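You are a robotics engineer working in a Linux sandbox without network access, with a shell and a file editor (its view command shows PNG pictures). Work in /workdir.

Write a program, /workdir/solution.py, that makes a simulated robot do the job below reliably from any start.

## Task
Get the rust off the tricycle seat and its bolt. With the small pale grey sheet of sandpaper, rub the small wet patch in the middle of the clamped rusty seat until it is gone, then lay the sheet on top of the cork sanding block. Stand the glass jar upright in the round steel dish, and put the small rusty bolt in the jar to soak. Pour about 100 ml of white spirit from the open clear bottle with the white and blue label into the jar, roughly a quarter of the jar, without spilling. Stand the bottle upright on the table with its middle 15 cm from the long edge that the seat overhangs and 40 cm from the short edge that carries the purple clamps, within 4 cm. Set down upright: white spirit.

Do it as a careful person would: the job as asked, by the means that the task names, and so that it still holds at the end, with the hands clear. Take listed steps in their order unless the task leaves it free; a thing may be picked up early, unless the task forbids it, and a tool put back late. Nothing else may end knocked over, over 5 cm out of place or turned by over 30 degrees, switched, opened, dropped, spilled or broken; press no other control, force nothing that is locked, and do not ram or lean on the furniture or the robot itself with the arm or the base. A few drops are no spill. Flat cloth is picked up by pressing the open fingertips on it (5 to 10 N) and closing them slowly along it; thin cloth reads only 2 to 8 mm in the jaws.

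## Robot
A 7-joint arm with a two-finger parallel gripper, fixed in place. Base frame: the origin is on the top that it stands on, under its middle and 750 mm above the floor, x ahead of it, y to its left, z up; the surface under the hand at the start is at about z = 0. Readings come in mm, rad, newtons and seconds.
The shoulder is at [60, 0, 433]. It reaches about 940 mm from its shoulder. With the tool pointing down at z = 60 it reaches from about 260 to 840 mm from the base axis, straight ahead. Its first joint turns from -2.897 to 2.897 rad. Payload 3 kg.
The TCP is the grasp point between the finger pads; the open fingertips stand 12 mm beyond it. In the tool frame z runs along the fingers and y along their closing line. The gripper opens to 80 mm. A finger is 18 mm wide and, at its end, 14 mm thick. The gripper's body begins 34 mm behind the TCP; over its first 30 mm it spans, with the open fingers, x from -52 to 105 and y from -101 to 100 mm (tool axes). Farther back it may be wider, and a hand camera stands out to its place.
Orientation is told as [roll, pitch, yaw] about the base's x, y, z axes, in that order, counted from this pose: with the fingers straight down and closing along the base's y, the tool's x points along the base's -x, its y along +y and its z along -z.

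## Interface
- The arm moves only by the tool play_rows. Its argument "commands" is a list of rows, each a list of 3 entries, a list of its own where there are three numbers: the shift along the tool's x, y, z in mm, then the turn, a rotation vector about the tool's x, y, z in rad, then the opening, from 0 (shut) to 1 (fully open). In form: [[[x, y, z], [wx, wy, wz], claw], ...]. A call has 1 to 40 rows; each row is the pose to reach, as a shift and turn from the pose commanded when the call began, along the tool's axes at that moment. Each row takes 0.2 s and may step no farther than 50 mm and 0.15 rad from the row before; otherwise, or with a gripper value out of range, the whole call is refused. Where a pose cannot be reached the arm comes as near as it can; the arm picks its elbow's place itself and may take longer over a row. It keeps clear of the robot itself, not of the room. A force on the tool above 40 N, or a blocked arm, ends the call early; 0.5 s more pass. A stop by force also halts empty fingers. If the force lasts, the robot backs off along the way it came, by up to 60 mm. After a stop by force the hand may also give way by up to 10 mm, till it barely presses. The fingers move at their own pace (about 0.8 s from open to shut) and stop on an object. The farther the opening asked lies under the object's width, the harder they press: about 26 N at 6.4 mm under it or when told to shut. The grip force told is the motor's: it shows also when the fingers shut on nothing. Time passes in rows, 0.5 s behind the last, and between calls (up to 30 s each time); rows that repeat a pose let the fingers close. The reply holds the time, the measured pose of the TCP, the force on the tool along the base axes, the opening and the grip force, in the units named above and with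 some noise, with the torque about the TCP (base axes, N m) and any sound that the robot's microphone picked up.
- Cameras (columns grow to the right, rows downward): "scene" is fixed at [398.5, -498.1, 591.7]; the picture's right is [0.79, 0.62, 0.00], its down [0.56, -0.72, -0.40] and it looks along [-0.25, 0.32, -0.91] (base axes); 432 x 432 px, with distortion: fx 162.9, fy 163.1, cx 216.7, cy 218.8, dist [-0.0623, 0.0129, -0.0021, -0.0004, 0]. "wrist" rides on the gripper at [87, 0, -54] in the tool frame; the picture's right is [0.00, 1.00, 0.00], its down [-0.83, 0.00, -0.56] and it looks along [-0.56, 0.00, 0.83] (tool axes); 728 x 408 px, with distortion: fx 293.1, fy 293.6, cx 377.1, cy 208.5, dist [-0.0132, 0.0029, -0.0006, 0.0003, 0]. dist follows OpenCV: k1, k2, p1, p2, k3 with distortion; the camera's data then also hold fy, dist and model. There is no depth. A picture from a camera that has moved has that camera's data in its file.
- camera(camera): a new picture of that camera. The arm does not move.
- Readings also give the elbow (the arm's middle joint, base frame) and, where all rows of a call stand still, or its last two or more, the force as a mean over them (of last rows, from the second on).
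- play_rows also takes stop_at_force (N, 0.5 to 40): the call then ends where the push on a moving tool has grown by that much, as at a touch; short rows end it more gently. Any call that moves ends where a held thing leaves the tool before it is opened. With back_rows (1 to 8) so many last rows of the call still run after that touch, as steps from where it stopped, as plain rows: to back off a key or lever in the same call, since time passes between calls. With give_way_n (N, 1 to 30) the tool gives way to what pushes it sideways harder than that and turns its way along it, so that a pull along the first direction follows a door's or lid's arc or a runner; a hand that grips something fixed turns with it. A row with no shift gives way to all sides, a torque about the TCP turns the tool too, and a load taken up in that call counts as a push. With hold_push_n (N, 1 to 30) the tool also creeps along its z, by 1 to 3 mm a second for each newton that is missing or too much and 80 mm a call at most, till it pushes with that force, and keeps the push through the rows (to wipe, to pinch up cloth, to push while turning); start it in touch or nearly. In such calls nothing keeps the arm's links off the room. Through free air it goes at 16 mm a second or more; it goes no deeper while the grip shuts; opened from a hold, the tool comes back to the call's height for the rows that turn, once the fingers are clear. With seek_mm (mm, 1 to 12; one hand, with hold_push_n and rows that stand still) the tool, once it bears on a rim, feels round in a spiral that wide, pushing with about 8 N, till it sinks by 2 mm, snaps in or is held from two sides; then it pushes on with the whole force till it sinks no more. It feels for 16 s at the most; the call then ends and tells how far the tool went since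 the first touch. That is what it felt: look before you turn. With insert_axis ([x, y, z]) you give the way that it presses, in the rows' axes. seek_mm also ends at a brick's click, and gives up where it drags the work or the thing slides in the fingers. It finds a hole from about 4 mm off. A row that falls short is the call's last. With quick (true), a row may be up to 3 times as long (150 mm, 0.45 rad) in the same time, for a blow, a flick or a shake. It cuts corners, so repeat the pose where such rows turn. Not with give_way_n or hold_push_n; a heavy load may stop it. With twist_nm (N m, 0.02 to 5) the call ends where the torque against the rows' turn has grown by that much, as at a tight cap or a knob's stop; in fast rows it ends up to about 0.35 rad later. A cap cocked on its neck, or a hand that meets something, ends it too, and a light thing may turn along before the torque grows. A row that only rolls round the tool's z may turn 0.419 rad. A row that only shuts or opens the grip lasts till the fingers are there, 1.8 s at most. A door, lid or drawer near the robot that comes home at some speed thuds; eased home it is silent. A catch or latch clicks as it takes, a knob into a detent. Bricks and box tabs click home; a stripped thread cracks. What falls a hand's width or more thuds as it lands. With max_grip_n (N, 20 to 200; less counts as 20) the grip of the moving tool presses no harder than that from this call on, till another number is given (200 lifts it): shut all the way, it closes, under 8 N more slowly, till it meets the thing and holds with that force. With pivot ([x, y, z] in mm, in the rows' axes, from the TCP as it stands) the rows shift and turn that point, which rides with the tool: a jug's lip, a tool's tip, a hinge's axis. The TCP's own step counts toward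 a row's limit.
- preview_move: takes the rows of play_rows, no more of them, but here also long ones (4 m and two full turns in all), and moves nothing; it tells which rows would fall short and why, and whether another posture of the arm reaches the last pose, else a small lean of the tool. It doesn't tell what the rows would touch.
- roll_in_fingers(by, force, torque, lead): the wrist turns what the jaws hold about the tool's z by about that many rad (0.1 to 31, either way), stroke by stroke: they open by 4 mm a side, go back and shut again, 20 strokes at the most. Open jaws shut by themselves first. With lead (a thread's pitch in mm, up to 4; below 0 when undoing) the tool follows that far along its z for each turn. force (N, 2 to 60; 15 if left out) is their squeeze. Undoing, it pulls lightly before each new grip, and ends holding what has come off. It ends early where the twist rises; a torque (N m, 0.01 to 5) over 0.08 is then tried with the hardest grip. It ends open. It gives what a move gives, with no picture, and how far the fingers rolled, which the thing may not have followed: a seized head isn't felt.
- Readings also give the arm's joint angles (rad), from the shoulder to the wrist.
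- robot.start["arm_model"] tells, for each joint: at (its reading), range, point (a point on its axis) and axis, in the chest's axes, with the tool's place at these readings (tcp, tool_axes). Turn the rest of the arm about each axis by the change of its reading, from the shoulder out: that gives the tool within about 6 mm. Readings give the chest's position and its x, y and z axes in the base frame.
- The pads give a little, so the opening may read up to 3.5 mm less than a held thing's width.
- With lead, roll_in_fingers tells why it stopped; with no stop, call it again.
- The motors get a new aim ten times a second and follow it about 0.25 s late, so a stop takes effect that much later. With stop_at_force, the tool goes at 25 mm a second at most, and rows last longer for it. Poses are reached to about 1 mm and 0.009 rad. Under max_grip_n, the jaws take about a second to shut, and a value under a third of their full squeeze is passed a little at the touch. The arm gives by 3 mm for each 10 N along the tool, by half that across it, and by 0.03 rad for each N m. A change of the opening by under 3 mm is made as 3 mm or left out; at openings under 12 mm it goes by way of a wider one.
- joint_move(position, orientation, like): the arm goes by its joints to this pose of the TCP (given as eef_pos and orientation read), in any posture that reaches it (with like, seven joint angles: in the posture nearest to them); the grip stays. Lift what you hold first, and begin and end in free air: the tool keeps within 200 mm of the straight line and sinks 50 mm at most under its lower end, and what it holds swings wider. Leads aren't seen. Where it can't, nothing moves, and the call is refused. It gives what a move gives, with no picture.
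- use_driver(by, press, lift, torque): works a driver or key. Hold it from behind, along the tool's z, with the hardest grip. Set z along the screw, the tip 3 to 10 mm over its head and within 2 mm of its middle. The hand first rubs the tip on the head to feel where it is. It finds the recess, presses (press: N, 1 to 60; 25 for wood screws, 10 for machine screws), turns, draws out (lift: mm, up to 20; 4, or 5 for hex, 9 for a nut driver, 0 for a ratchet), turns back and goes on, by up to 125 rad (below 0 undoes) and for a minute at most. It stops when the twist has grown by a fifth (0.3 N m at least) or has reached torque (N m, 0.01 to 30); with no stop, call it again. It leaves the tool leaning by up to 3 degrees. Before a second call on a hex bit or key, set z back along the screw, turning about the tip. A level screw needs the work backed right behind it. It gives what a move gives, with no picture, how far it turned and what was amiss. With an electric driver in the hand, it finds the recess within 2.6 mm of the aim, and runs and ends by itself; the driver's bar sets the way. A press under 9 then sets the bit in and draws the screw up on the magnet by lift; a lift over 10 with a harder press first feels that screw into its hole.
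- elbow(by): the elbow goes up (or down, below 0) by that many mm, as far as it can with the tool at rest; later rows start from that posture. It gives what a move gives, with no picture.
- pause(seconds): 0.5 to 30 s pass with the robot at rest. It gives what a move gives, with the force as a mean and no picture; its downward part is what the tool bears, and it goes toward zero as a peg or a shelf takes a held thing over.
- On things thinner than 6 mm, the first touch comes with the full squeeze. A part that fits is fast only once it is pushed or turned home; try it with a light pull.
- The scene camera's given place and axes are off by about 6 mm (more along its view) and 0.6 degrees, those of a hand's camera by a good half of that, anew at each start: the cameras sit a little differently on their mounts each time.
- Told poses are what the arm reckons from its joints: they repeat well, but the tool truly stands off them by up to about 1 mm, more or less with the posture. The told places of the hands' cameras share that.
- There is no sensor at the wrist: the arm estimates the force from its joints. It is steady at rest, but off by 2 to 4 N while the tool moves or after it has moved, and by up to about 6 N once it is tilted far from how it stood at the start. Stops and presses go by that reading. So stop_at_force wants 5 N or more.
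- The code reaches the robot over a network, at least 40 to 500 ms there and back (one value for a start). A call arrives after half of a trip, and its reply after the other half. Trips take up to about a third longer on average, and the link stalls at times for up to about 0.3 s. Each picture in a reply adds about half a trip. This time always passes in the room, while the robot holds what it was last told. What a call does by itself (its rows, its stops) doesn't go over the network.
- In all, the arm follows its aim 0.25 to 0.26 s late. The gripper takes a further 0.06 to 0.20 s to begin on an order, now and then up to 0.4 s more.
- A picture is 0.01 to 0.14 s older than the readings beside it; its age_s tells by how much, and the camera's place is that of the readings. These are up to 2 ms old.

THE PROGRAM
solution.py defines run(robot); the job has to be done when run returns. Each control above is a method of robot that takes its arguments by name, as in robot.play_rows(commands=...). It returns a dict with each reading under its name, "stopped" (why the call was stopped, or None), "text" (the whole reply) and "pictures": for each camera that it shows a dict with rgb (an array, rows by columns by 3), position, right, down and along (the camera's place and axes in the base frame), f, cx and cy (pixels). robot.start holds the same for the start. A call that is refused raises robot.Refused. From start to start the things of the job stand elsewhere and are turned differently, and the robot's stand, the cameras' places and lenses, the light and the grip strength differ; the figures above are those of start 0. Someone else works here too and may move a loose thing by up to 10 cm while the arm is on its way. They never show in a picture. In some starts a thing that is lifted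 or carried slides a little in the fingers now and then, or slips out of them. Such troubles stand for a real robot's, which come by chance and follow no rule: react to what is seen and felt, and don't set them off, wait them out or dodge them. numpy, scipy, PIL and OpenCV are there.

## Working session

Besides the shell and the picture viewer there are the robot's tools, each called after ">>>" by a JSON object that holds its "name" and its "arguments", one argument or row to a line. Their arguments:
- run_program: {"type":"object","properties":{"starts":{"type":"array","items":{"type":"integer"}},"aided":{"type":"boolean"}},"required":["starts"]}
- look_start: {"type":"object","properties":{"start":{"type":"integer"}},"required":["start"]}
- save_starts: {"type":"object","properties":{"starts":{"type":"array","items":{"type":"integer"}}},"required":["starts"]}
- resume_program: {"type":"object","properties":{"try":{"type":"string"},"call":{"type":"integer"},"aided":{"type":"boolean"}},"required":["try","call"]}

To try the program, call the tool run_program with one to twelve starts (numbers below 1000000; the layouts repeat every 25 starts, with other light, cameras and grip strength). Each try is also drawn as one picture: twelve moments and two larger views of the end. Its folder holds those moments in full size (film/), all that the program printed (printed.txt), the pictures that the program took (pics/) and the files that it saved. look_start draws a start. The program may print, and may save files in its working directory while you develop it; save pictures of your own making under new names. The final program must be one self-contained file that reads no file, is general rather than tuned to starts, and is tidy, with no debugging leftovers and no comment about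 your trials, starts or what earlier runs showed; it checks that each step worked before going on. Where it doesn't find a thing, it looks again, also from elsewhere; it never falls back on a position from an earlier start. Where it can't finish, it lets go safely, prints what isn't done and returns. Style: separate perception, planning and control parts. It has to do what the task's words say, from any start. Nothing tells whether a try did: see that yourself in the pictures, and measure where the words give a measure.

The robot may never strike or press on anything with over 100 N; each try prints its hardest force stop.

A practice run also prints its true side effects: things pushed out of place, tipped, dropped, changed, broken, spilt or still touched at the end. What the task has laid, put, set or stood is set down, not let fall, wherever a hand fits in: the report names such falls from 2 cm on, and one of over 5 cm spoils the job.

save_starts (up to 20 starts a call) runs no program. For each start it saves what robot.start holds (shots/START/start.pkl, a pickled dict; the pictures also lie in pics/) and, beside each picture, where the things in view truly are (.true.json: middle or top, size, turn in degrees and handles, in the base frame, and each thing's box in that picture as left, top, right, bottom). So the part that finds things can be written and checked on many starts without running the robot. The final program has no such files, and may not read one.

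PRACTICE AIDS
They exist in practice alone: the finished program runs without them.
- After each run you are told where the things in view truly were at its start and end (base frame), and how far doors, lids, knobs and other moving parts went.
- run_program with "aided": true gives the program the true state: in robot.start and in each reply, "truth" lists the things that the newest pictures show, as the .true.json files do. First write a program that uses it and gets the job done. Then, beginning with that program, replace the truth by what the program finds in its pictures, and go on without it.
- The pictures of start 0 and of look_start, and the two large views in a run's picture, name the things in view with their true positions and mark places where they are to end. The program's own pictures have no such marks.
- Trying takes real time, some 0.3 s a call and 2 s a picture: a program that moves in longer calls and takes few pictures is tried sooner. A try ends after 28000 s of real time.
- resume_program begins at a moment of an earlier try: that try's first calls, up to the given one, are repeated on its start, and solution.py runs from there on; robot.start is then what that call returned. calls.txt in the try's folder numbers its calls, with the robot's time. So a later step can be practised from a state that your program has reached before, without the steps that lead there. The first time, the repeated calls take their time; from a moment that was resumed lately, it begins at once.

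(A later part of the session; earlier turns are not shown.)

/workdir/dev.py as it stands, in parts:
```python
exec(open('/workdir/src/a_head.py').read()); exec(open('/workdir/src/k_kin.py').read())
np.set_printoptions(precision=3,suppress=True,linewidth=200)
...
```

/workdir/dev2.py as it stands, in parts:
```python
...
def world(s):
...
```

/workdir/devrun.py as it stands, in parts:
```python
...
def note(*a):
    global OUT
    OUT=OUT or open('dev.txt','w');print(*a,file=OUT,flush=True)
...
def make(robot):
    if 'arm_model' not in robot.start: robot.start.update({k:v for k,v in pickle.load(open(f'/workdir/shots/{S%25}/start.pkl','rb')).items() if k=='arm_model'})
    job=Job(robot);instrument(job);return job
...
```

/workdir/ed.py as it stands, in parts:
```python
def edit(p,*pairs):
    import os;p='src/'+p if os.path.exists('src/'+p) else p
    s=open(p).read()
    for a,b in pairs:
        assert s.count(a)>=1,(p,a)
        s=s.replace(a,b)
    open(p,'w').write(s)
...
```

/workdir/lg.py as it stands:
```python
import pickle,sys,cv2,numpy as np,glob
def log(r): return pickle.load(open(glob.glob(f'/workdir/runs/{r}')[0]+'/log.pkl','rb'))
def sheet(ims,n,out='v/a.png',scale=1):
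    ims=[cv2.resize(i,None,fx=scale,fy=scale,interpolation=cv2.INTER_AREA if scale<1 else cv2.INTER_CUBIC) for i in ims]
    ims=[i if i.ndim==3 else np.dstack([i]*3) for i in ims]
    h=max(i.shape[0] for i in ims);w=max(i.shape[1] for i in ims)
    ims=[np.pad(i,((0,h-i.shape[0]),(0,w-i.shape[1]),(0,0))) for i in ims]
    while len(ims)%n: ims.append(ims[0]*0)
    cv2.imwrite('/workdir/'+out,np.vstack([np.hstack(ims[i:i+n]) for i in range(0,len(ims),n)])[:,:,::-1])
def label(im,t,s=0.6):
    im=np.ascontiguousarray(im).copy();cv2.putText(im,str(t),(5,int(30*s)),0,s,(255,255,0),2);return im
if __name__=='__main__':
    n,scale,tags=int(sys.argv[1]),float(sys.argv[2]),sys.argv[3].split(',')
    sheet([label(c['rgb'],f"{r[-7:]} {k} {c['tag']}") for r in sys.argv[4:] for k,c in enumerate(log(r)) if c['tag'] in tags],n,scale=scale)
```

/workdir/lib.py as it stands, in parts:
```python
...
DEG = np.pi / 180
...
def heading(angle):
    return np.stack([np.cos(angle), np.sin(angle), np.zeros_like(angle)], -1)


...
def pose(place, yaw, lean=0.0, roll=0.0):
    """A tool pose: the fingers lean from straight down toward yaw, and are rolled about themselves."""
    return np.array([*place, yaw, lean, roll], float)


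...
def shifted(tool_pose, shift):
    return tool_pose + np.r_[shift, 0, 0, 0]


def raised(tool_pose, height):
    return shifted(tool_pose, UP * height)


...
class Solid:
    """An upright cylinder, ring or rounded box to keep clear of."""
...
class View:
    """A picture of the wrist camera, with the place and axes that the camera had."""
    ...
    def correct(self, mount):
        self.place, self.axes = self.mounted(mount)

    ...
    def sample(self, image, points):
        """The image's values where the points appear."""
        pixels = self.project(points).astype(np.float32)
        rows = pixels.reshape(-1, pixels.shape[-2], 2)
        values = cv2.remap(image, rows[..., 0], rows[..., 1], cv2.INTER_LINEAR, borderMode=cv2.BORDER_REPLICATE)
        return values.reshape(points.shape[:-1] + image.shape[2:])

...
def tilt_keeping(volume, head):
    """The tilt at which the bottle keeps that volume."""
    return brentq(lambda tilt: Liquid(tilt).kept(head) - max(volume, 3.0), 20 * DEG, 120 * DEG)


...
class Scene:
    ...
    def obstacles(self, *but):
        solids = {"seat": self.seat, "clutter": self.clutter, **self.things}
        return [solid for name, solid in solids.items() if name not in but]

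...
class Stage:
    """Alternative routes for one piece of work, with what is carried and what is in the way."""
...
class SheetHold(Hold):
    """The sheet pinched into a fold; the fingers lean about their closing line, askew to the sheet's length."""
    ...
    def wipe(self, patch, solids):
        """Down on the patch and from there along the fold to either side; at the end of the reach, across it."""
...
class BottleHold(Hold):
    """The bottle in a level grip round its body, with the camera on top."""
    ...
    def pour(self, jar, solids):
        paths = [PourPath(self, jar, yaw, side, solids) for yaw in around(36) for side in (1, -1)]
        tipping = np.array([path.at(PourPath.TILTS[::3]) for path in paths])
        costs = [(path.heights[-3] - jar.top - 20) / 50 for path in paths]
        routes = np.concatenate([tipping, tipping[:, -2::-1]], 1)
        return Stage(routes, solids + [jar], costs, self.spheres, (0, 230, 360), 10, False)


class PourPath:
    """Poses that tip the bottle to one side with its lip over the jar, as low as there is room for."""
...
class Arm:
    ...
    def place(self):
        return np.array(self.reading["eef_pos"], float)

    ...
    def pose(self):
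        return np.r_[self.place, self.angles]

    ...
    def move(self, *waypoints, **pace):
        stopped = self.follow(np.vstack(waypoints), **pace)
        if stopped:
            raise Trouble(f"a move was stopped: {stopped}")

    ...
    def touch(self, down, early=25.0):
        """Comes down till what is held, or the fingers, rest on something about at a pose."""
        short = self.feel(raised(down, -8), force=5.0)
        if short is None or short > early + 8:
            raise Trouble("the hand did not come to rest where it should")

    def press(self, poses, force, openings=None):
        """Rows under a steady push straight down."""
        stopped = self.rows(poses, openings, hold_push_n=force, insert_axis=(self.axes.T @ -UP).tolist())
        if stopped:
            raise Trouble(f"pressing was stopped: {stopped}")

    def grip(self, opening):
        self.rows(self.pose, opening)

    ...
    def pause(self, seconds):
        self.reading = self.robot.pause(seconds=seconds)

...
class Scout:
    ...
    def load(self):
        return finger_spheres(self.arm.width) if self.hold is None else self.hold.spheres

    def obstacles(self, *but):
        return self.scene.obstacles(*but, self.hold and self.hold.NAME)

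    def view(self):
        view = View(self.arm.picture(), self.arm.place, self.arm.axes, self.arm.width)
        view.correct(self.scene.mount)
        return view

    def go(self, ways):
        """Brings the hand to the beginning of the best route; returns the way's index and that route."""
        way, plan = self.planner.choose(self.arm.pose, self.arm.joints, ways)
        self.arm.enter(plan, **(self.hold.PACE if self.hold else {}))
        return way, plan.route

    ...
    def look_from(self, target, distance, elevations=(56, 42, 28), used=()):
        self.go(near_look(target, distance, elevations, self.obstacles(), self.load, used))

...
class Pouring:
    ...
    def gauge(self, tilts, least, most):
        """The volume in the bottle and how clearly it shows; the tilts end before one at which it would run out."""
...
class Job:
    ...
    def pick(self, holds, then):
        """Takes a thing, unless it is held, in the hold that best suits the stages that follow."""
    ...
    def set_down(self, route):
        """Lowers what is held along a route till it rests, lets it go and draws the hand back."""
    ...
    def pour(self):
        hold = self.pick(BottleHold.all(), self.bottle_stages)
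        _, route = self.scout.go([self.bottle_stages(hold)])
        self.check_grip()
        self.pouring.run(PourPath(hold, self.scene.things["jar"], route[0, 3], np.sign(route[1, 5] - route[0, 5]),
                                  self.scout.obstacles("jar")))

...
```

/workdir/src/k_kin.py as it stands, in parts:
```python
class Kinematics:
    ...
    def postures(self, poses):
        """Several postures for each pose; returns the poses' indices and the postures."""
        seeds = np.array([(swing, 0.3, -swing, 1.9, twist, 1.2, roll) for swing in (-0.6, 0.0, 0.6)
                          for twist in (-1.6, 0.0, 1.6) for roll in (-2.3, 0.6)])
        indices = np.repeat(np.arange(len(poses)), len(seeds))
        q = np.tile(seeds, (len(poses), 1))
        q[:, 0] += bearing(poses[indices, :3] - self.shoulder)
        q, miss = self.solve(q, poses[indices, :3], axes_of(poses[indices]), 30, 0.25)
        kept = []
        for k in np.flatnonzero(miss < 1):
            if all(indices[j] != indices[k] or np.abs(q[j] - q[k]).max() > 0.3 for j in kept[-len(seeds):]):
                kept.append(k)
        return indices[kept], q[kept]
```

```bash
cd /workdir; cat src/e_room.py; cat nw.py t9.py mock_hooks.py pch.py lv.py; ls runs | tr '\n' ' '
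```

```text
@dataclass
class Corner:
    """The bench's corner by the seat; length and width point along its edges, into the top."""
    place: np.ndarray
    length: np.ndarray
    width: np.ndarray

    def spot(self, from_long_edge, from_short_edge):
        return self.place + self.width * from_long_edge + self.length * from_short_edge

    def inside(self, points):
        """The distance from the nearer of the two edges; negative beyond them."""
        return np.minimum((points - self.place) @ self.length, (points - self.place) @ self.width)


def find_clamps(overhead):
    share = overhead.mean(CLAMP_TOP - 10, purple, overhead.distances(10.0) < 0)
    place, score = overhead.grid.best(share)
    near = (np.linalg.norm(overhead.grid.xy - place[:2], axis=2) < 220) & (share > 0.4 * score)
    if not near.any():
        return place, 0.0
    cells = overhead.grid.xy[near]
    return at_height((cells.min(0) + cells.max(0)) / 2, 0), score


def find_corner(overhead, clamps):
    """Two square lines next to the clamps, with the top on one side of them and depth on the other."""
    edges, top = overhead.fused(0.0, edge_directions)[0], overhead.level(0.0, 60.0)
    offsets, bins = overhead.grid.at(0) - clamps, np.arange(-330.5, 331)

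    def profile(values, yaw, cells):
        sums = np.histogram(offsets[cells] @ heading(yaw), bins, weights=values[cells])[0]
        return ndimage.gaussian_filter1d(sums, overhead.grid.cell) * overhead.grid.cell ** 2

    def lines(yaw, cells):
        return profile((edges * np.exp(-2j * yaw)).real, yaw, cells)

    def edge(inward, onward, farthest):
        along = offsets @ heading(onward)
        strip = (along > 100) & (along < 500)
        step = ndimage.correlate1d(profile(top, inward, strip), np.r_[-np.ones(60), np.ones(60)] / 120)
        score = np.sqrt(lines(inward, strip).clip(0) * step.clip(0)) / 400 * (np.abs(bins[1:]) < farthest)
        return score.max(), heading(inward) * (bins[score.argmax()] + 0.5)

    def fit(length, width):
        (short, start), (long, side) = edge(length, width, 50), edge(width, length, 260)
        return Corner(clamps + start + side, heading(length), heading(width)), min(short, long) + 0.2 * max(short, long)

    strong = np.abs(edges) > 0.4
    square = max(around(720)[:180], key=lambda yaw: lines(yaw, strong).max() + lines(yaw + np.pi / 2, strong).max())
    return max((fit(yaw, yaw + hand * np.pi / 2) for yaw in square + around(4) for hand in (1, -1)), key=lambda f: f[1])


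def find_seat(overhead, clamps):
    """The middle of the raised plate next to the clamps; the score is its share of a seat's area."""
    grid = overhead.grid
    raised_cells = blur(overhead.level(SEAT_TOP, 8.0) - overhead.level(0.0, 8.0), 8 / grid.cell) > 0.05
    raised_cells &= np.linalg.norm(grid.xy - clamps[:2], axis=2) < 260
    body = ndimage.binary_opening(ndimage.binary_fill_holes(raised_cells), overhead.distances(30.0, rim=0) < 0)
    labels, count = ndimage.label(body)
    if not count:
        return clamps, 0.0
    cells = grid.xy[labels == 1 + np.argmax(np.bincount(labels.ravel())[1:])]
    return at_height(cells.mean(0), SEAT_TOP), len(cells) * grid.cell ** 2 / SEAT_AREA


def wet_look(view, points, cell):
    """A film of liquid veils the rust in grey, and does not darken it."""
    return greyness(view, points, cell) + 0.3 * view.sample(view.shade, points)


def find_patch(overhead):
    """The middle and the cells of the greyest spot on the seat, and how much it stands out."""
    grid = overhead.grid
    look = overhead.fused(SEAT_TOP + 1, wet_look)[0]
    shape = overhead.distances(PATCH_RADIUS)
    stands_out = (overhead.mean(SEAT_TOP + 1, wet_look, shape < -3)
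                  - overhead.mean(SEAT_TOP + 1, wet_look, (shape > 6) & (shape < 18)))
    place, score = grid.best(np.where(np.linalg.norm(grid.xy - grid.xy.mean((0, 1)), axis=2) < 40, stands_out, -1))
    radii = np.linalg.norm(grid.xy - place[:2], axis=2)
    cells = (blur(look, 1.5 / grid.cell) > np.median(look[radii < 10]) - 0.45 * score) & (radii < 2 * PATCH_RADIUS)
    cells = ndimage.binary_opening(cells, overhead.distances(5.0, rim=0) < 0)
    return at_height(grid.xy[cells].mean(0) if cells.any() else place, SEAT_TOP), cells, score


class Clutter:
    """Whatever else stands on the bench: the room that stereo shows to be taken, or does not show to be free."""

    CELL = 10.0
    IGNORED = 35.0
    top = 300.0

    def __init__(self, reliefs, middle, corner, known):
        self.grid = Grid(middle, 720, self.CELL)
        levels = np.arange(self.IGNORED, self.top, self.CELL)
        points = np.stack([self.grid.at(z) for z in levels], 2)
        hits, passes = np.zeros((2, *points.shape[:3]))
        for relief in reliefs:
            under = levels - relief.heights(points)
            hits += np.abs(under) <= self.CELL
            passes += under > self.CELL
        ground = self.grid.at(0)
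        bare = blur(Overhead([], self.grid, reliefs).level(0.0, 20.0), 1.0) > 0.25
        unseen = (hits + passes == 0) & (~bare & (corner.inside(ground) > 0))[..., None]
        taken = (hits > passes) | ndimage.binary_opening(unseen, np.ones((3, 3, 3)))
        for solid in known:
            taken[replace(solid, wall=np.inf).distance(ground) < 30] = False
        groups = ndimage.label(taken)[0]
        taken &= np.isin(groups, groups[..., 0]) & (np.bincount(groups.ravel()) >= 25)[groups]
        self.tops = (taken * levels).max(2)
        columns = self.tops[..., None] >= np.arange(self.IGNORED, self.top + 150, self.CELL)
        self.room = ndimage.distance_transform_edt(~columns, self.CELL) - self.CELL / 2

    def distance(self, points):
        cells = (points - np.r_[self.grid.corner, self.IGNORED]) / self.CELL
        return ndimage.map_coordinates(self.room, cells.reshape(-1, 3).T, order=1, mode="nearest").reshape(cells.shape[:-1])
"""nw.py file.pkl [stage] : why a choose() failed"""
from mock import *
np.set_printoptions(precision=2,suppress=True,linewidth=220)
def name(s): return type(s).__name__ if not isinstance(s,Solid) else f"r{s.radius:.0f}top{s.top:.0f}"
def worst(P,q,route,stage):
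    out=(9,);q=q[None].copy()
    for leg in range(len(route)-1):
        n=int(np.ceil(max(np.linalg.norm((route[leg+1]-route[leg])[:3])/25,np.abs(route[leg+1]-route[leg])[3:].max()/0.15,1)))
        st=replace(stage,load=stage.load_after) if stage.load_after is not None and leg>=stage.release>0 else stage
        for k in range(1,n+1):
            p=route[leg]+(route[leg+1]-route[leg])*k/n;q,m=P.kin.solve(q,p[:3],axes_of(p),3);r=P.rate(q,st)[0] if m[0]<3 else -1-m[0]/100
            if r<out[0]:
                cl={name(s):P.clearance(q,replace(st,solids=[s]))[0] for s in st.solids};cl['base']=P.clearance(q,replace(st,solids=[]))[0]-1e-6;w=min(cl,key=cl.get)
                out=(round(r,2),f"leg{leg} {k}/{n} miss {m[0]:.0f} ease {P.kin.ease(q)[0]:.2f} clear {cl[w]:.0f} {w}",q[0].round(2).tolist())
            if m[0]>3: return out,q[0]
    return out,q[0]
if __name__=='__main__':
    P,here,q,ways=pickle.load(open(sys.argv[1],'rb'));d=int(sys.argv[2]) if len(sys.argv)>2 else 0
    print('here',here,q,'rate',P.rate(q[None],ways[0][d].on_the_way))
    for w,stages in enumerate(ways[:int(sys.argv[3]) if len(sys.argv)>3 else 9]):
        st=stages[d];idx,qs=P.kin.postures(st.routes[:,0])
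        if not len(idx): print(w,'no postures');continue
        _,m=P.work_through(qs,st.routes[idx][:,[0,0]],st.routes[idx],st);m[P.rate(qs,st.on_the_way)<=0]=-1
        print(f"way {w} lean {st.routes[0,0,4]/DEG:.0f} feasible routes",sorted(set(idx[m>0].tolist())),'best',m.max().round(2))
        if m.max()<=0:
            res=sorted([(worst(P,qs[k],st.routes[idx[k]][[0,*range(st.routes.shape[1])]],replace(st,release=st.release+1))[0],idx[k]) for k in np.argsort(-P.rate(qs,st))[:30]],reverse=True)[:2]
            for r in res: print('    ',r[1],*r[0])
        elif d==0:
            res=[]
            for i in set(idx[m>0].tolist()):
                for h in st.heights:
                    for lw in (0,1):
                        t=P.swing(here,st.routes[i][0],max(h,min(here[2],st.routes[i][0][2])),lw);r=st.routes[i]+t[-1]-st.routes[i][0]
                        a,qq=worst(P,q,t,st.on_the_way);b=worst(P,qq,r,st)[0];res.append((min(a,b),'transit' if a<b else 'route',i,h,lw))
            for r in sorted(res,reverse=True)[:3]: print('    ',*r[1:],*r[0])
from mock import *
np.set_printoptions(precision=2,suppress=True,linewidth=200)
def why(P,stage,names,top=6,key=-1,sl=slice(None)):
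    """best posture for each route, judged at its waypoints only"""
    res=[]
    idx,q=P.kin.postures(stage.routes[:,key])
    if not len(q): return print("   no postures")
    R=stage.routes[idx][:,sl]
    order=list(range(R.shape[1]))[::-1];ease=np.full(len(q),9.);ms=np.zeros(len(q));cl={n:np.full(len(q),999.) for n in names+['base']}
    for k in order:
        q,m=P.kin.solve(q,R[:,k,:3],axes_of(R[:,k]),12,0.1);ease=np.minimum(ease,P.kin.ease(q));ms=np.maximum(ms,m)
        cl['base']=np.minimum(cl['base'],P.clearance(q,replace(stage,solids=[])))
        for n,s in zip(names,stage.solids): cl[n]=np.minimum(cl[n],P.clearance(q,replace(stage,solids=[s])))
    c=np.min(list(cl.values()),0);score=np.minimum((c-3)/stage.margin,ease)-(ms>3)*5;seen=set()
    for k in np.argsort(-score):
        if idx[k] in seen: continue
        seen.add(idx[k]);w=min(cl,key=lambda n:(cl[n][k],n!='base'))
        print(f"   r{idx[k]} ease {ease[k]:.2f} miss {ms[k]:.0f} clear {c[k]:.0f} {w}",q[k])
        if len(seen)>=top: break
    if not len(q): print('   no postures')
def setup(S):
    W,yaw,th,fx=world(S);P=Planner(Fake(S).kin);d=dict(th,seat=fx[0],cl1=fx[1],cl2=fx[2],drill=fx[3],lamp=fx[4],far=fx[5]);return W,yaw,P,d
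if __name__=='__main__':
  for S in (4,12,21):
    W,yaw,P,d=setup(S);spot=JarHold(0,1).stand(d['dish'],[]).routes[0,2];spot=spot[:3]-JarHold(0,1).at(np.zeros(3),spot[3])[:3]
    jar=Solid(spot,43,114);o={k:v for k,v in d.items() if k not in('jar','bottle','bolt')}
    st=BottleHold().pour(jar,list(o.values()));print(S,'jar',spot,'bottle',d['bottle'].place,'drill',d['drill'].place,'goal',W(-320,120,0))
    why(P,st,list(o)+['jar'],4,key=7,sl=slice(0,8))
job.inspect_seat=seat
def gauge(tilts,least,most):
    for t in tilts: job.pouring.tip(t)
    return (140. if job.pouring.full is None else 42.),1
job.pouring.gauge=gauge
"""pch.py run... : the seat inspections of runs, picture and rectified"""
import sys,pickle,glob
from lib import *
from lg import sheet,label
from dev2 import world
ims=[]
for r in sys.argv[1:]:
  for run in sorted(glob.glob(f'/workdir/runs/{r}*')):
    W,yaw,_,_=world(int(run.split('start')[-1]))
    for f in sorted(glob.glob(run+'/log/*.pkl')):
        c=pickle.load(open(f,'rb'))
        if 'inspect_seat' in c['tag']:
            v=View(c,c['tcp'],c['axes'],c['width']);v.correct(c['mount'])
            g=np.array([[W(-617+x,236+y,17) for x in np.arange(-75,75,.5)] for y in np.arange(75,-75,-.5)])
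            ims.append(label(v.sample(v.rgb,g).clip(0,255).astype(np.uint8),run.split('/')[-1]+' '+f[-7:-4],0.5))
sheet(ims,min(len(ims),6),scale=1 if len(ims)<5 else 0.75)
"""lv.py run cols scale indices... : montage of logged wrist pictures"""
import sys,pickle,glob,numpy as np
from lg import sheet,label
run=glob.glob(f'/workdir/runs/{sys.argv[1]}*')[0];ims=[]
for k in sys.argv[4:]:
    c=pickle.load(open(f'{run}/log/{int(k):03d}.pkl','rb'));ims.append(label(c['rgb'],f"{k} {c['tag'][-30:]} w{c['width']}"))
sheet(ims,int(sys.argv[2]),scale=float(sys.argv[3]))
002_start1 004_start3 005_start8 006_start18 007_start18 008_start18 009_start18 010_start18 011_start18 012_start18 013_start18 014_start18 015_start18 016_start18 017_start18 018_start18 019_start18 020_start18 021_start18 022_start18 023_start18 024_start18 025_start18 026_start18 027_start18 028_start18 029_start0 029_start1 029_start3 029_start6 030_start0 030_start12 030_start15 030_start19 030_start2 030_start21 030_start22 030_start23 030_start24 030_start4 030_start5 030_start7 031_start18 032_start18 033_start18 034_start18 035_start31 036_start2 036_start31 036_start5 037_start31 
```

```bash
cd /workdir; export OMP_NUM_THREADS=1 OPENBLAS_NUM_THREADS=1; cat dev2.py | head -40; cat ed.py build.py; python - <<'E'
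from ed import edit
edit('src/k_kin.py',("""        seeds = np.array([(swing, 0.3, -swing, 1.9, twist, 1.2, roll) for swing in (-0.6, 0.0, 0.6)
                          for twist in (-1.6, 0.0, 1.6) for roll in (-2.3, 0.6)])""",
"""        arms = [(0.0, 0.3, 0.0), (-0.6, 0.3, 0.6), (0.6, 0.3, -0.6), (-0.9, 0.9, 1.3), (0.9, 0.9, -1.3)]
        seeds = np.array([(*arm, 1.9, twist, 1.2, roll) for arm in arms for twist in (-1.6, 0.0, 1.6)
                          for roll in (-2.3, 0.6)])"""))
E
python build.py; timeout 500 python mock.py 4 2
```

```text
import sys,os;sys.path.insert(0,'/workdir')
from lib import *
np.set_printoptions(precision=2,suppress=True,linewidth=200)
import pickle
def world(s):
    cwd=os.getcwd();os.chdir('/workdir')
    import tab2;th=tab2.truth(s%25);o,R,yaw,a=tab2.frame(th);os.chdir(cwd)
    yaw*=DEG;B=Rotation.from_rotvec(UP*yaw).as_matrix();o=at_height(o,0)
    W=lambda *p:o+B@np.array(p,float)
    g=lambda n:at_height(th[n]['centre'],0)
    things=dict(jar=Solid(g('glass jar'),43,100),dish=Solid(g('steel parts dish'),75,42,wall=5),bottle=Solid(g('white spirit bottle'),38,243),
      block=Solid(g('sanding block'),0,30,(55,31),th['sanding block']['yaw']*DEG))
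    if 'rusty bolt' in th: things['bolt']=Solid(g('rusty bolt'),6,29)
    fixed=[Solid(W(-617,265,0),90,16),Solid(W(-720,90,0),0,58,(40,15),yaw),Solid(W(-720,250,0),0,58,(40,15),yaw),Solid(W(-25,-50,0),0,240,(100,45),yaw),Solid(W(-40,135,0),0,265,(100,45),yaw),Solid(W(100,100,0),0,250,(100,200),yaw)]
    return W,yaw,things,fixed
def say(a,tag=''):
    r=a.reading
    extra={k:v for k,v in r.items() if k not in ('stopped','text','clock','eef_pos','orientation','force','moment','gripper_width','grip_force','joint angles','elbow',"joints allow a turn about the tool's z of",'chest position','chest axes','truth','pictures','arm_model')}
    print(tag,'t',r['clock'],r['eef_pos'],'F',r['force'],'M',r['moment'],'w',r['gripper_width'],r['grip_force'],(r['stopped'] or '')[:60],{k:v for k,v in extra.items() if not k.startswith('stop')} or '')
def kin_of(s): return Kinematics(pickle.load(open(f'/workdir/shots/{s}/start.pkl','rb')))

def jar_spot(dish):
    spots=[dish+heading(a)*r for r in (0,6,12,17) for a in around(12)]
    return max(spots,key=lambda p:min(STAND_PLATE.distance(p),JAR_RADIUS+20)+0.3*min(apart(p,ARM_TRUNK.place),260)-0.2*apart(p,dish))+UP*14
def sheet_of(W,yaw): return Solid(W(-440,0,1),0,1,(42,19),yaw+13*DEG)
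def edit(p,*pairs):
    import os;p='src/'+p if os.path.exists('src/'+p) else p
    s=open(p).read()
    for a,b in pairs:
        assert s.count(a)>=1,(p,a)
        s=s.replace(a,b)
    open(p,'w').write(s)
def between(p,a,b,new):
    p='src/'+p;s=open(p).read();i=s.index(a);j=s.index(b,i+1) if b else len(s)
    open(p,'w').write(s[:i]+new+s[j:])
import glob,sys
parts=[open(f).read().strip('\n') for f in sorted(glob.glob('/workdir/src/*.py'))]
open('/workdir/'+(sys.argv[1] if len(sys.argv)>1 else 'lib.py'),'w').write('\n\n\n'.join(parts)+'\n')
4 44s sim112 ease-0.05 rub_p:.j!.. lay_s:j! stand:4.FAIL(there is no clear way for the arm)
2 103s sim223 ease-0.13 rub_p:.3.j!j. lay_s:. stand:.. soak_:.. pour:j..lip131 stand:.
   short [53.28]
```

```bash
cd /workdir; export OMP_NUM_THREADS=1 OPENBLAS_NUM_THREADS=1; python pch.py 032 036_start5; cat runs/036_start5/dev.txt | cut -c1-170 | head -24; cat runs/032_start18/dev.txt | cut -c1-170 | head -14
```

```text
middle [-467.4   44.7    0. ] [0.73, 0.41]
build True 37s goal [-318.5  117.4] seat [-632.3  230. ] mount [ 2.1 -2.1  4.6  0.1  0.2  0. ] [0.54, 0.77, 0.59, 0.96, 0.81, 0.35] ['2.5', '2.4', '4.7', '4.5', '1.5', '1
build True 42s goal [-318.5  117.4] seat [-633.9  229.5] mount [ 1.6 -2.2  4.1  0.1  0.3  0. ] [0.55, 0.8, 0.57, 1.08, 0.81, 0.34] ['2.5', '2.4', '2.3', '4.5', '1.5', '0.
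== survey True t 95.8
  plan look_from way2  mark 0.66 lean 28 1s
#20 look bolt [-448.  -188.7    0. ] [0.55] err 2.3
#21 patch [-618.8  238.5] 1152 0.59
  plan approach way0  mark 0.65 lean 0 14s
#22 look sheet [-438.3   -0.4    0. ] [0.9, 0.27] err 1.8
  touch 1.9 w 50.0
held sheet w 2.4 grip 12.1 t 173.8
  plan rub_patch way0 J mark 0.16 lean 0 0s
  touch 1.3 w 2.4
  touch 1.4 w 2.4
#23 patch [-614.9  244.8] 471 0.38
== rub_patch True t 227.4
held sheet w 2.4 grip 12.0 t 227.4
#24 look block [-463.9  113.6    0. ] [1.21] err 1.6
  touch 1.5 w 2.4
#25 look sheet [-272.1   86.2    0. ] [0.88, 0.86, 0.11] err 194.7
  choose raised NoWay('there is no clear way for the arm') in lay_sheet/take_sheet/pick/approach/go
  pick raised NoWay('there is no clear way for the arm') in lay_sheet/take_sheet
  choose raised NoWay('there is no clear way for the arm') in lay_sheet/take_sheet/pick/approach/go
  pick raised NoWay('there is no clear way for the arm') in lay_sheet/take_sheet
middle [-497.4  -13.     0. ] [0.73, 0.38]
build True 41s goal [-319.8  121.5] seat [-635.3  240.2] mount [ 1.7 -0.2 -0.3 -0.1  0.4  0. ] [0.54, 0.82, 0.55, 1.01, 0.76, 0.35] ['1.5', '0.9', '2.5', '1.3', '2.0', '2
build True 51s goal [-318.8  121. ] seat [-636.1  237.7] mount [ 1.5 -0.4 -0.4 -0.1  0.4  0. ] [0.55, 0.82, 0.55, 1.09, 0.74, 0.35] ['1.5', '0.9', '2.5', '1.3', '2.0', '2
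#20 look bolt [-379.9  -53.     0. ] [0.55] err 4.4
== survey True t 132.1
#21 patch [-618.9  241.2] 1171 0.59
  plan approach way3  mark 0.80 lean -35 5s
#22 look sheet [-439.9    0.8    0. ] [0.91, 0.0] err 0.8
  touch 1.4 w 50.2
held sheet w 2.3 grip 4.3 t 174.6
  touch 1.7 w 2.3
  touch 1.4 w 2.3
#23 patch [-623.5  209.3] 1183 0.16
== rub_patch True t 228.1
```

View /workdir/v/a.png

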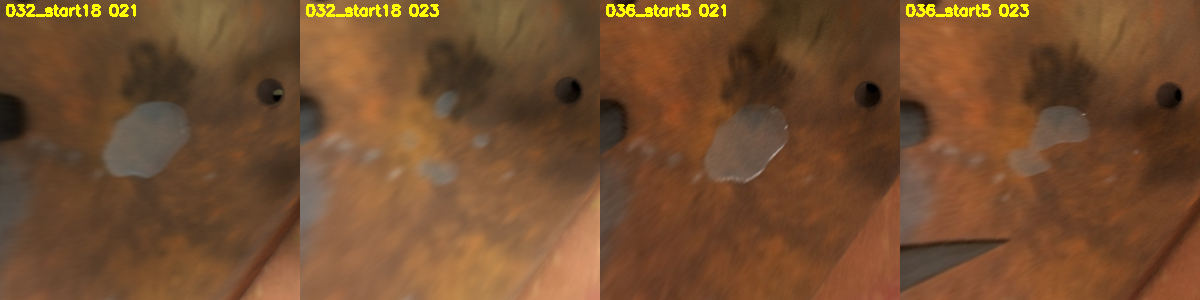

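```bash
cd /workdir; export OMP_NUM_THREADS=1 OPENBLAS_NUM_THREADS=1
python - <<'E'
import json
t=json.load(open('shots/18/000_scene.true.json')) if __import__('os').path.exists('shots/18/000_scene.true.json') else None
import glob;print(glob.glob('shots/18/*'),glob.glob('shots/18/*/*'))
E
python - <<'E'
import pickle
c=pickle.load(open('/workdir/runs/036_start5/log/023.pkl','rb'))
for t in c['truth']: print(t)
c=pickle.load(open('/workdir/runs/036_start5/log/022.pkl','rb'))
for t in c['truth']:
    if 'sand' in t['name']: print(t)
E
python lv.py 036_start5 2 0.9 21 22 23 25
```

```text
['shots/18/start.pkl', 'shots/18/pics'] ['shots/18/pics/000_wrist.true.json', 'shots/18/pics/000_scene.png', 'shots/18/pics/000_wrist.json', 'shots/18/pics/000_scene.json', 'shots/18/pics/000_scene.true.json', 'shots/18/pics/000_wrist.png']
{'name': 'sandpaper', 'centre': [661.0, -227.0, 68.0], 'corners': [[673.0, -248.0, 53.0], [689.0, -223.0, 76.0], [651.0, -195.0, 65.0], [639.0, -223.0, 43.0]], 'top_z': 90.0, 'own_corners': [[639.0, -223.0, 43.0], [673.0, -248.0, 53.0], [689.0, -223.0, 76.0], [651.0, -195.0, 65.0]], 'lies_open': 0.53}
{'name': 'sanding block', 'centre': [486.0, -213.0, 15.0], 'size': [110.0, 62.0, 30.0], 'yaw': 119.0, 'tilt': 0, 'foot_top_z': [0.0, 30.0]}
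{'name': 'glass jar', 'centre': [512.0, 16.0, 50.0], 'size': [86.0, 86.0, 100.0], 'yaw': 83.0, 'tilt': 0, 'foot_top_z': [0.0, 100.0]}
{'name': 'steel parts dish', 'centre': [182.0, -170.0, 21.0], 'size': [150.0, 146.0, 42.0], 'yaw': 55.0, 'tilt': 0, 'foot_top_z': [0.0, 42.0]}
{'name': 'white spirit bottle', 'centre': [386.0, -315.0, 122.0], 'size': [76.0, 76.0, 243.0], 'yaw': 126.0, 'tilt': 0, 'foot_top_z': [0.0, 243.0]}
{'name': 'work table', 'top': [78.0, -460.0, 0.0], 'size': [1000.0, 480.0], 'yaw': -135.0}
{'name': 'tricycle seat', 'centre': [667.0, -173.0, 8.0], 'size': [189.0, 300.0, 16.0], 'yaw': -135.0, 'tilt': 0, 'foot_top_z': [0.0, 16.0]}
{'name': 'corner bar clamp', 'centre': [765.0, -127.0, -112.0], 'size': [80.0, 24.0, 344.0], 'yaw': -133.0, 'tilt': 0, 'foot_top_z': [-284.0, 60.0]}
{'name': 'side bar clamp', 'centre': [645.0, -16.0, -112.0], 'size': [80.0, 24.0, 344.0], 'yaw': -122.0, 'tilt': 0, 'foot_top_z': [-284.0, 60.0]}
{'name': 'sandpaper', 'centre': [389.0, -148.0, 1.0], 'corners': [[383.0, -194.0, 0.0], [427.0, -123.0, 0.0], [395.0, -103.0, 0.0], [351.0, -174.0, 0.0]], 'top_z': 1.0, 'own_corners': [[395.0, -103.0, 0.0], [351.0, -174.0, 0.0], [383.0, -194.0, 0.0], [427.0, -123.0, 0.0]], 'lies_open': 1.0}
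{'name': 'sanding block', 'centre': [486.0, -213.0, 15.0], 'size': [110.0, 62.0, 30.0], 'yaw': 119.0, 'tilt': 0, 'foot_top_z': [0.0, 30.0]}
```

View /workdir/v/a.png

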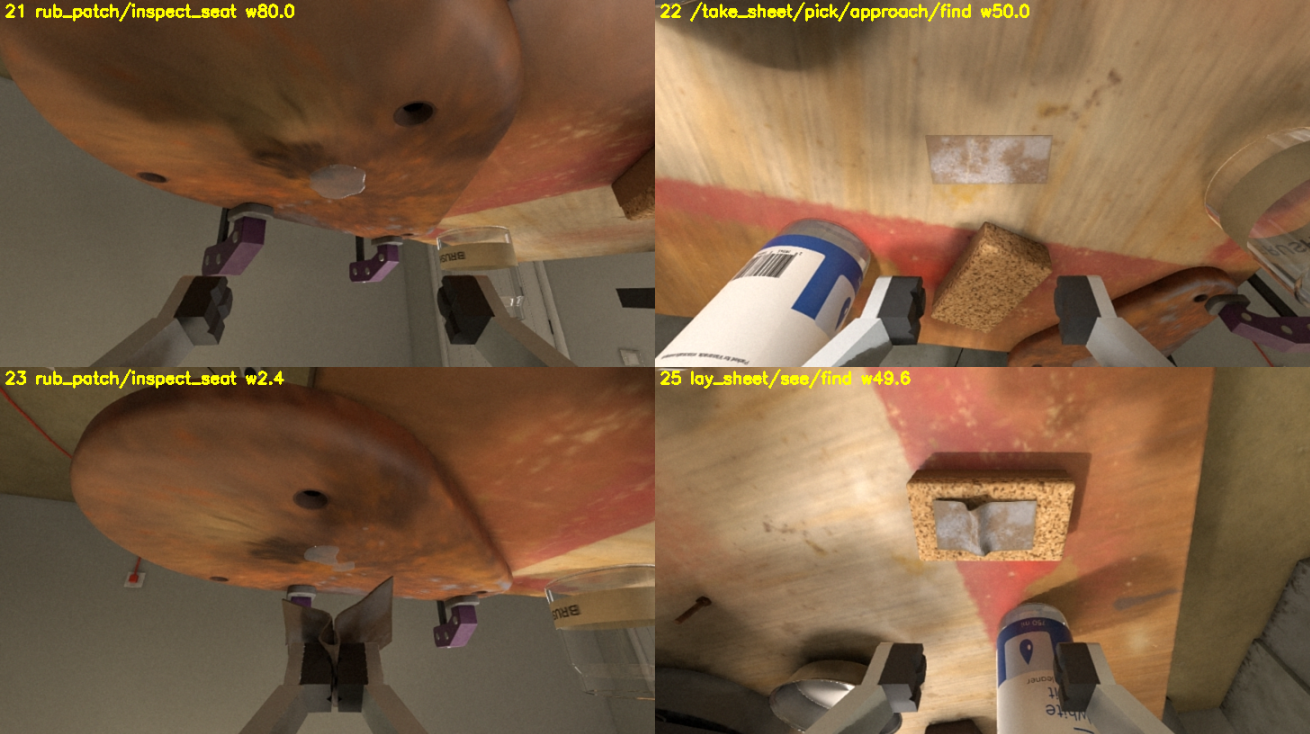

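```bash
cd /workdir; export OMP_NUM_THREADS=1 OPENBLAS_NUM_THREADS=1
cat > wipe.py <<'E'
"""wipe experiment rig on layout 18"""
from devrun import *
import devrun
class Rig:
    def __init__(s,robot,folder='032_start18'):
        s.job=job=make(robot);st=pickle.load(open(f'/workdir/runs/{folder}/before_rub_patch.pkl','rb'));vars(job.scene).update(st['scene']);job.scene.mount=np.zeros(6)
        s.arm,s.scout=job.arm,job.scout;s.W,s.yaw,th,fx=world(S);job.scout.find=lambda n,p:job.scene.things[n];job.patch=s.P(0,0)
        job.scene.things['sheet']=replace(job.scene.things['sheet'],place=s.W(-440,0,0));s.lookpose=None
    def P(s,x,y): return s.W(-619+x,239+y,16)
    def inspect_seat(s,els=(22,)):
        s.scout.look_from(s.P(0,0),165,els);return s.scout.view()
    def over(s,hold,spot,yaw=None):
        st=hold.wipe(spot,s.scout.obstacles('seat'));k=np.arange(0,36,3)
        if yaw is not None: k=k[np.abs(np.sin(st.routes[k,0,3]-s.yaw-yaw))<0.27]
        st=replace(st,routes=st.routes[k][:,:2],costs=0.0);return s.scout.go([[st]])[1][1]
    def land(s,down,force=5.0,dwell=2.0):
        s.arm.move(raised(down,25),step=20);s.arm.touch(down,8);s.arm.press([s.arm.pose]*max(int(dwell*5),1),force)
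    def slide(s,path,force=5.0):
        for part in np.array_split(path,(len(path)+39)//40):
            part=part.copy();part[:,2]=s.arm.place[2];s.arm.press(part,force)
    def line(s,a,b,speed): return np.linspace(a,b,int(np.linalg.norm((b-a)[:3])/speed*5)+2)[1:]
    def d(s,ang,r=1.0): return heading(s.yaw+ang*DEG)*r
    def lift(s): s.arm.move(raised(s.arm.pose,60),step=15)
    def sheet(s,hold): return s.job.pick([hold],lambda h:[])
def guarded(f):
    def run(robot):
        try: f(robot)
        except Exception: note(traceback.format_exc());raise
    return run
E
cat > solution.py <<'E'
import sys;sys.path.insert(0,"/workdir")
from wipe import *
@guarded
def run(robot):
    r=Rig(robot);arm=r.arm;h=SheetHold();V=S//25
    r.inspect_seat()
    arm.grip(0.0)
    down=r.over(h,r.P(0,-8));r.land(down,4.0,1.0)
    r.slide(r.line(down,shifted(down,r.d(-100,60)),(0,6,20,60)[V]),4.0);r.lift()
    r.inspect_seat();arm.pause(10);r.inspect_seat()
    r.sheet(h)
    down=r.over(h,r.P(-10,-66),90*DEG);r.land(down);r.lift()
    r.inspect_seat()
    down=r.over(h,r.P(-7,-50),90*DEG);r.land(down);r.lift()
    r.inspect_seat()
E
python build.py
```

```text
(no output)
```

>>> {"name": "run_program", "arguments": {
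  "starts": [43,68],
  "aided": true
}}

```text
start 43: the program ran to its end; ended at 101 s after 39 calls; force stops 0; side effects: sandpaper is still touched; picture: runs/038_start43/film.png
truly, at the start (base frame, mm): sandpaper middle [380.0, 270.0, 1.0], its own corners [[352.0, 307.0, 0.0], [371.0, 225.0, 0.0], [408.0, 233.0, 0.0], [389.0, 315.0, 0.0]], 100% lying open; sanding block middle [608.0, 259.0, 15.0], turned -113.0 degrees; glass jar middle [267.0, 430.0, 50.0], turned 8.0 degrees; steel parts dish middle [187.0, 169.0, 21.0], turned 94.0 degrees; rusty bolt middle [323.0, 208.0, 15.0], turned 168.0 degrees; white spirit bottle middle [533.0, 110.0, 122.0], turned -97.0 degrees; work table top [380.0, -170.0, 0.0], turned -90.0 degrees
truly, at the end (base frame, mm): sandpaper middle [645.0, 413.0, 69.0], its own corners [[660.0, 442.0, 76.0], [615.0, 420.0, 73.0], [630.0, 391.0, 53.0], [676.0, 415.0, 54.0]], 62% lying open; sanding block middle [608.0, 259.0, 15.0], turned -113.0 degrees; glass jar middle [267.0, 430.0, 50.0], turned 8.0 degrees; steel parts dish middle [187.0, 169.0, 21.0], turned 94.0 degrees; white spirit bottle middle [533.0, 110.0, 122.0], turned -97.0 degrees; work table top [380.0, -170.0, 0.0], turned -90.0 degrees; tricycle seat middle [594.0, 450.0, 8.0], turned -90.0 degrees; corner bar clamp middle [631.0, 551.0, -112.0], turned -88.0 degrees; corner clamp release lever middle [629.0, 589.0, -40.0], turned to -0.0 degrees (shut 0.0, open 12.0); corner clamp jaw middle [629.0, 584.0, -72.0], slid to 45.6 (shut 0.0, open 195.0); side bar clamp middle [467.0, 545.0, -112.0], turned -77.0 degrees; side clamp release lever middle [458.0, 583.0, -40.0], turned to -0.0 degrees (shut 0.0, open 12.0); corner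 clamp trigger middle [627.0, 638.0, -93.0], turned to -0.0 degrees (shut 0.0, open 17.0); side clamp jaw middle [460.0, 577.0, -72.0], slid to 45.6 (shut 0.0, open 195.0); side clamp trigger middle [448.0, 630.0, -93.0], turned to -0.0 degrees (shut 0.0, open 17.0)
truly, parts that move: corner clamp release lever turns from 0 (shut) to 12 (open) degrees: -0 at the start, -0 to -0 on the way, -0 at the end; corner clamp jaw slides from 0 (shut) to 195 (open) mm: 45.6 at the start, 45.6 to 45.6 on the way, 45.6 at the end; side clamp release lever turns from 0 (shut) to 12 (open) degrees: -0 at the start, -0 to -0 on the way, -0 at the end; side clamp jaw slides from 0 (shut) to 195 (open) mm: 45.6 at the start, 45.6 to 45.6 on the way, 45.6 at the end; corner clamp trigger turns from 0 (shut) to 17 (open) degrees: -0 at the start, -0 to -0 on the way, -0 at the end; side clamp trigger turns from 0 (shut) to 17 (open) degrees: -0 at the start, -0 to -0 on the way, -0 at the end

start 68: the program ran to its end; ended at 93 s after 38 calls; force stops 0; side effects: sandpaper is still touched; picture: runs/038_start68/film.png
truly, at the start (base frame, mm): sandpaper middle [380.0, 270.0, 1.0], its own corners [[352.0, 307.0, 0.0], [371.0, 225.0, 0.0], [408.0, 233.0, 0.0], [389.0, 315.0, 0.0]], 100% lying open; sanding block middle [608.0, 259.0, 15.0], turned -113.0 degrees; glass jar middle [267.0, 430.0, 50.0], turned 8.0 degrees; steel parts dish middle [187.0, 169.0, 21.0], turned 94.0 degrees; rusty bolt middle [323.0, 208.0, 15.0], turned 168.0 degrees; white spirit bottle middle [533.0, 110.0, 122.0], turned -97.0 degrees; work table top [380.0, -170.0, 0.0], turned -90.0 degrees; tricycle seat middle [594.0, 450.0, 8.0], turned -90.0 degrees; side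 bar clamp middle [467.0, 545.0, -112.0], turned -77.0 degrees
truly, at the end (base frame, mm): sandpaper middle [643.0, 414.0, 70.0], its own corners [[656.0, 445.0, 74.0], [613.0, 422.0, 72.0], [626.0, 392.0, 58.0], [673.0, 417.0, 54.0]], 64% lying open; sanding block middle [608.0, 259.0, 15.0], turned -113.0 degrees; glass jar middle [267.0, 430.0, 50.0], turned 8.0 degrees; steel parts dish middle [187.0, 169.0, 21.0], turned 94.0 degrees; white spirit bottle middle [533.0, 110.0, 122.0], turned -97.0 degrees; work table top [380.0, -170.0, 0.0], turned -90.0 degrees; tricycle seat middle [594.0, 450.0, 8.0], turned -90.0 degrees; corner bar clamp middle [631.0, 551.0, -112.0], turned -88.0 degrees; corner clamp release lever middle [629.0, 589.0, -40.0], turned to -0.0 degrees (shut 0.0, open 12.0); corner clamp jaw middle [629.0, 584.0, -72.0], slid to 45.6 (shut 0.0, open 195.0); side bar clamp middle [467.0, 545.0, -112.0], turned -77.0 degrees; side clamp release lever middle [458.0, 583.0, -40.0], turned to -0.0 degrees (shut 0.0, open 12.0); corner clamp trigger middle [627.0, 638.0, -93.0], turned to -0.0 degrees (shut 0.0, open 17.0); side clamp jaw middle [460.0, 577.0, -72.0], slid to 45.6 (shut 0.0, open 195.0)
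truly, parts that move: corner clamp release lever turns from 0 (shut) to 12 (open) degrees: -0 at the start, -0 to -0 on the way, -0 at the end; corner clamp jaw slides from 0 (shut) to 195 (open) mm: 45.6 at the start, 45.6 to 45.6 on the way, 45.6 at the end; side clamp release lever turns from 0 (shut) to 12 (open) degrees: -0 at the start, -0 to -0 on the way, -0 at the end; corner clamp trigger turns from 0 (shut) to 17 (open) degrees: -0 at the start, -0 to -0 on the way, -0 at the end; side clamp jaw slides from 0 (shut) to 195 (open) mm: 45.6 at the start, 45.6 to 45.6 on the way, 45.6 at the end; side clamp trigger turns from 0 (shut) to 17 (open) degrees: -0 at the start, -0 to -0 on the way, -0 at the end; lamp head turns from -30 (shut) to 30 (open) degrees: 0 at the start, 0 to 0 on the way, 0 at the end
```

```bash
cd /workdir; export OMP_NUM_THREADS=1 OPENBLAS_NUM_THREADS=1
cat > pch.py <<'E'
"""pch.py COLS run... : the seat inspections of runs, rectified; one row per run"""
import sys,pickle,glob
from lib import *
from lg import sheet,label
from dev2 import world
cols=int(sys.argv[1]);ims=[]
for r in sys.argv[2:]:
  for run in sorted(glob.glob(f'/workdir/runs/{r}*')):
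    W,yaw,_,_=world(int(run.split('start')[-1]))
    for f in sorted(glob.glob(run+'/log/*.pkl')):
        c=pickle.load(open(f,'rb'))
        if 'inspect_seat' in c['tag'] or not c['tag']:
            v=View(c,c['tcp'],c['axes'],c['width']);v.correct(c['mount'])
            g=np.array([[W(-617+x,226+y,17) for x in np.arange(-80,80,.6)] for y in np.arange(80,-80,-.6)])
            ims.append(label(v.sample(v.rgb,g).clip(0,255).astype(np.uint8),run.split('/')[-1]+' '+f[-7:-4],0.45))
    while len(ims)%cols: ims.append(ims[-1]*0)
sheet(ims,cols,scale=min(1,5.2/cols))
E
python pch.py 5 038; cat runs/038*/dev.txt
```

```text
  touch 0.3 w 0.0
  touch 1.4 w 49.6
held sheet w 1.9 grip 39.4 t 65.1
  touch 1.7 w 1.9
  touch 1.7 w 1.9
  touch 0.6 w 0.0
  touch 1.8 w 50.2
held sheet w 2.3 grip 5.8 t 57.4
  touch 2.1 w 2.3
  touch 2.3 w 2.3
```

View /workdir/v/a.png

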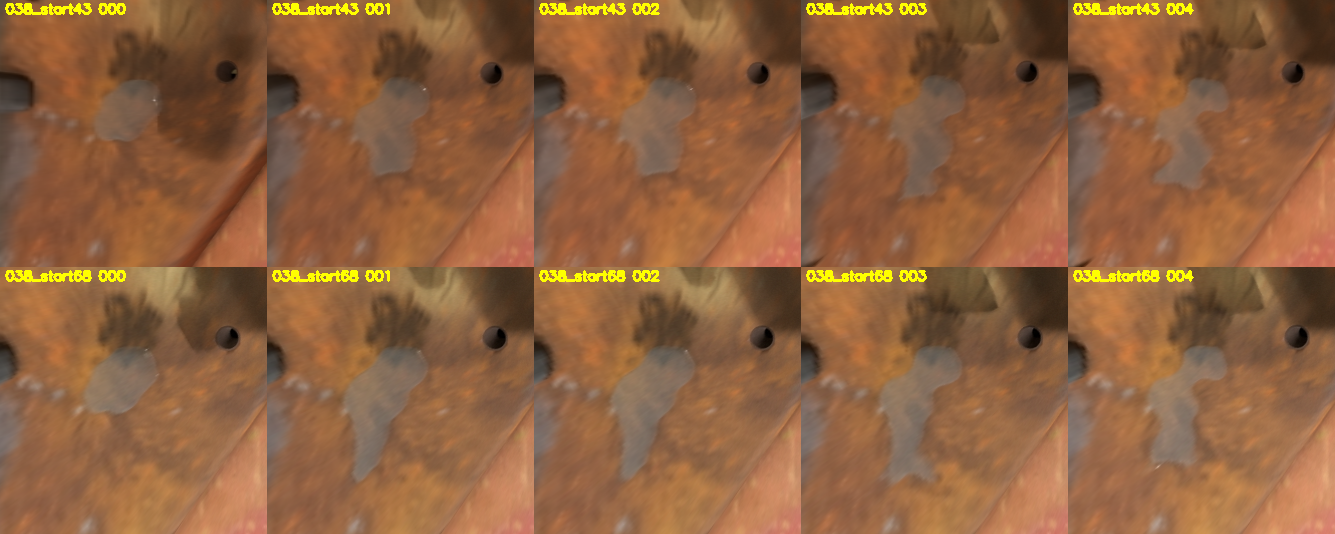

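```bash
cd /workdir; export OMP_NUM_THREADS=1 OPENBLAS_NUM_THREADS=1
cat > solution.py <<'E'
import sys;sys.path.insert(0,"/workdir")
from wipe import *
@guarded
def run(robot):
    r=Rig(robot);arm=r.arm;h=SheetHold();V=S//25;job=r.job;sc=job.scene
    spot=np.array([400.,110,0]);fake=Solid(spot,20,10);home=sc.things['bottle'].place.copy()
    job.line_up=lambda h,g:g
    hold=job.pick([BottleHold()],lambda h:[h.pour(fake,sc.obstacles('bottle'))])
    _,route=r.scout.go([[hold.pour(fake,sc.obstacles('bottle')),hold.put(home,sc.obstacles('bottle'))]])
    p=job.pouring;p.path=PourPath(hold,fake,route[0,3],np.sign(route[1,5]-route[0,5]),r.scout.obstacles())
    full,_=p.gauge(np.array([70,77,82,86])*DEG,50,700)
    p.tip(tilt_keeping(full,2.0));p.tip(tilt_keeping(full-(0,4,9)[V],3.0),0.0025);arm.pause(2.0);p.tip(0.0)
    job.set_down(r.scout.go([[hold.put(home,sc.obstacles('bottle'))]])[1])
    def puddle(): r.scout.look_from(spot,200,(42,));return r.scout.view()
    def ref():
        st=Stage(np.array([[pose([450,330,250],0.6)]]),r.scout.obstacles(),0.0,h.spheres);r.scout.go([[st]]);r.scout.view()
    puddle()
    r.sheet(h);ref()
    down=r.over(h,r.P(0,0));r.land(down,5,2);r.lift();ref();r.inspect_seat()
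    down=r.over(h,r.P(0,0));r.land(down,5,2);r.slide(r.line(down,shifted(down,heading(down[3])*54),7));r.lift();ref();r.inspect_seat()
    down=r.over(h,r.P(0,0));r.land(down,5,2);r.slide(r.line(down,shifted(down,heading(down[3])*-54),4));r.lift();ref();r.inspect_seat()
    for k in range(2):
        st=h.put(spot,r.scout.obstacles());st=replace(st,routes=st.routes[:,:3],load_after=None)
        down=r.scout.go([[st]])[1][2];r.land(down,5,8);r.lift();ref();puddle()
E
```

```text
(no output)
```

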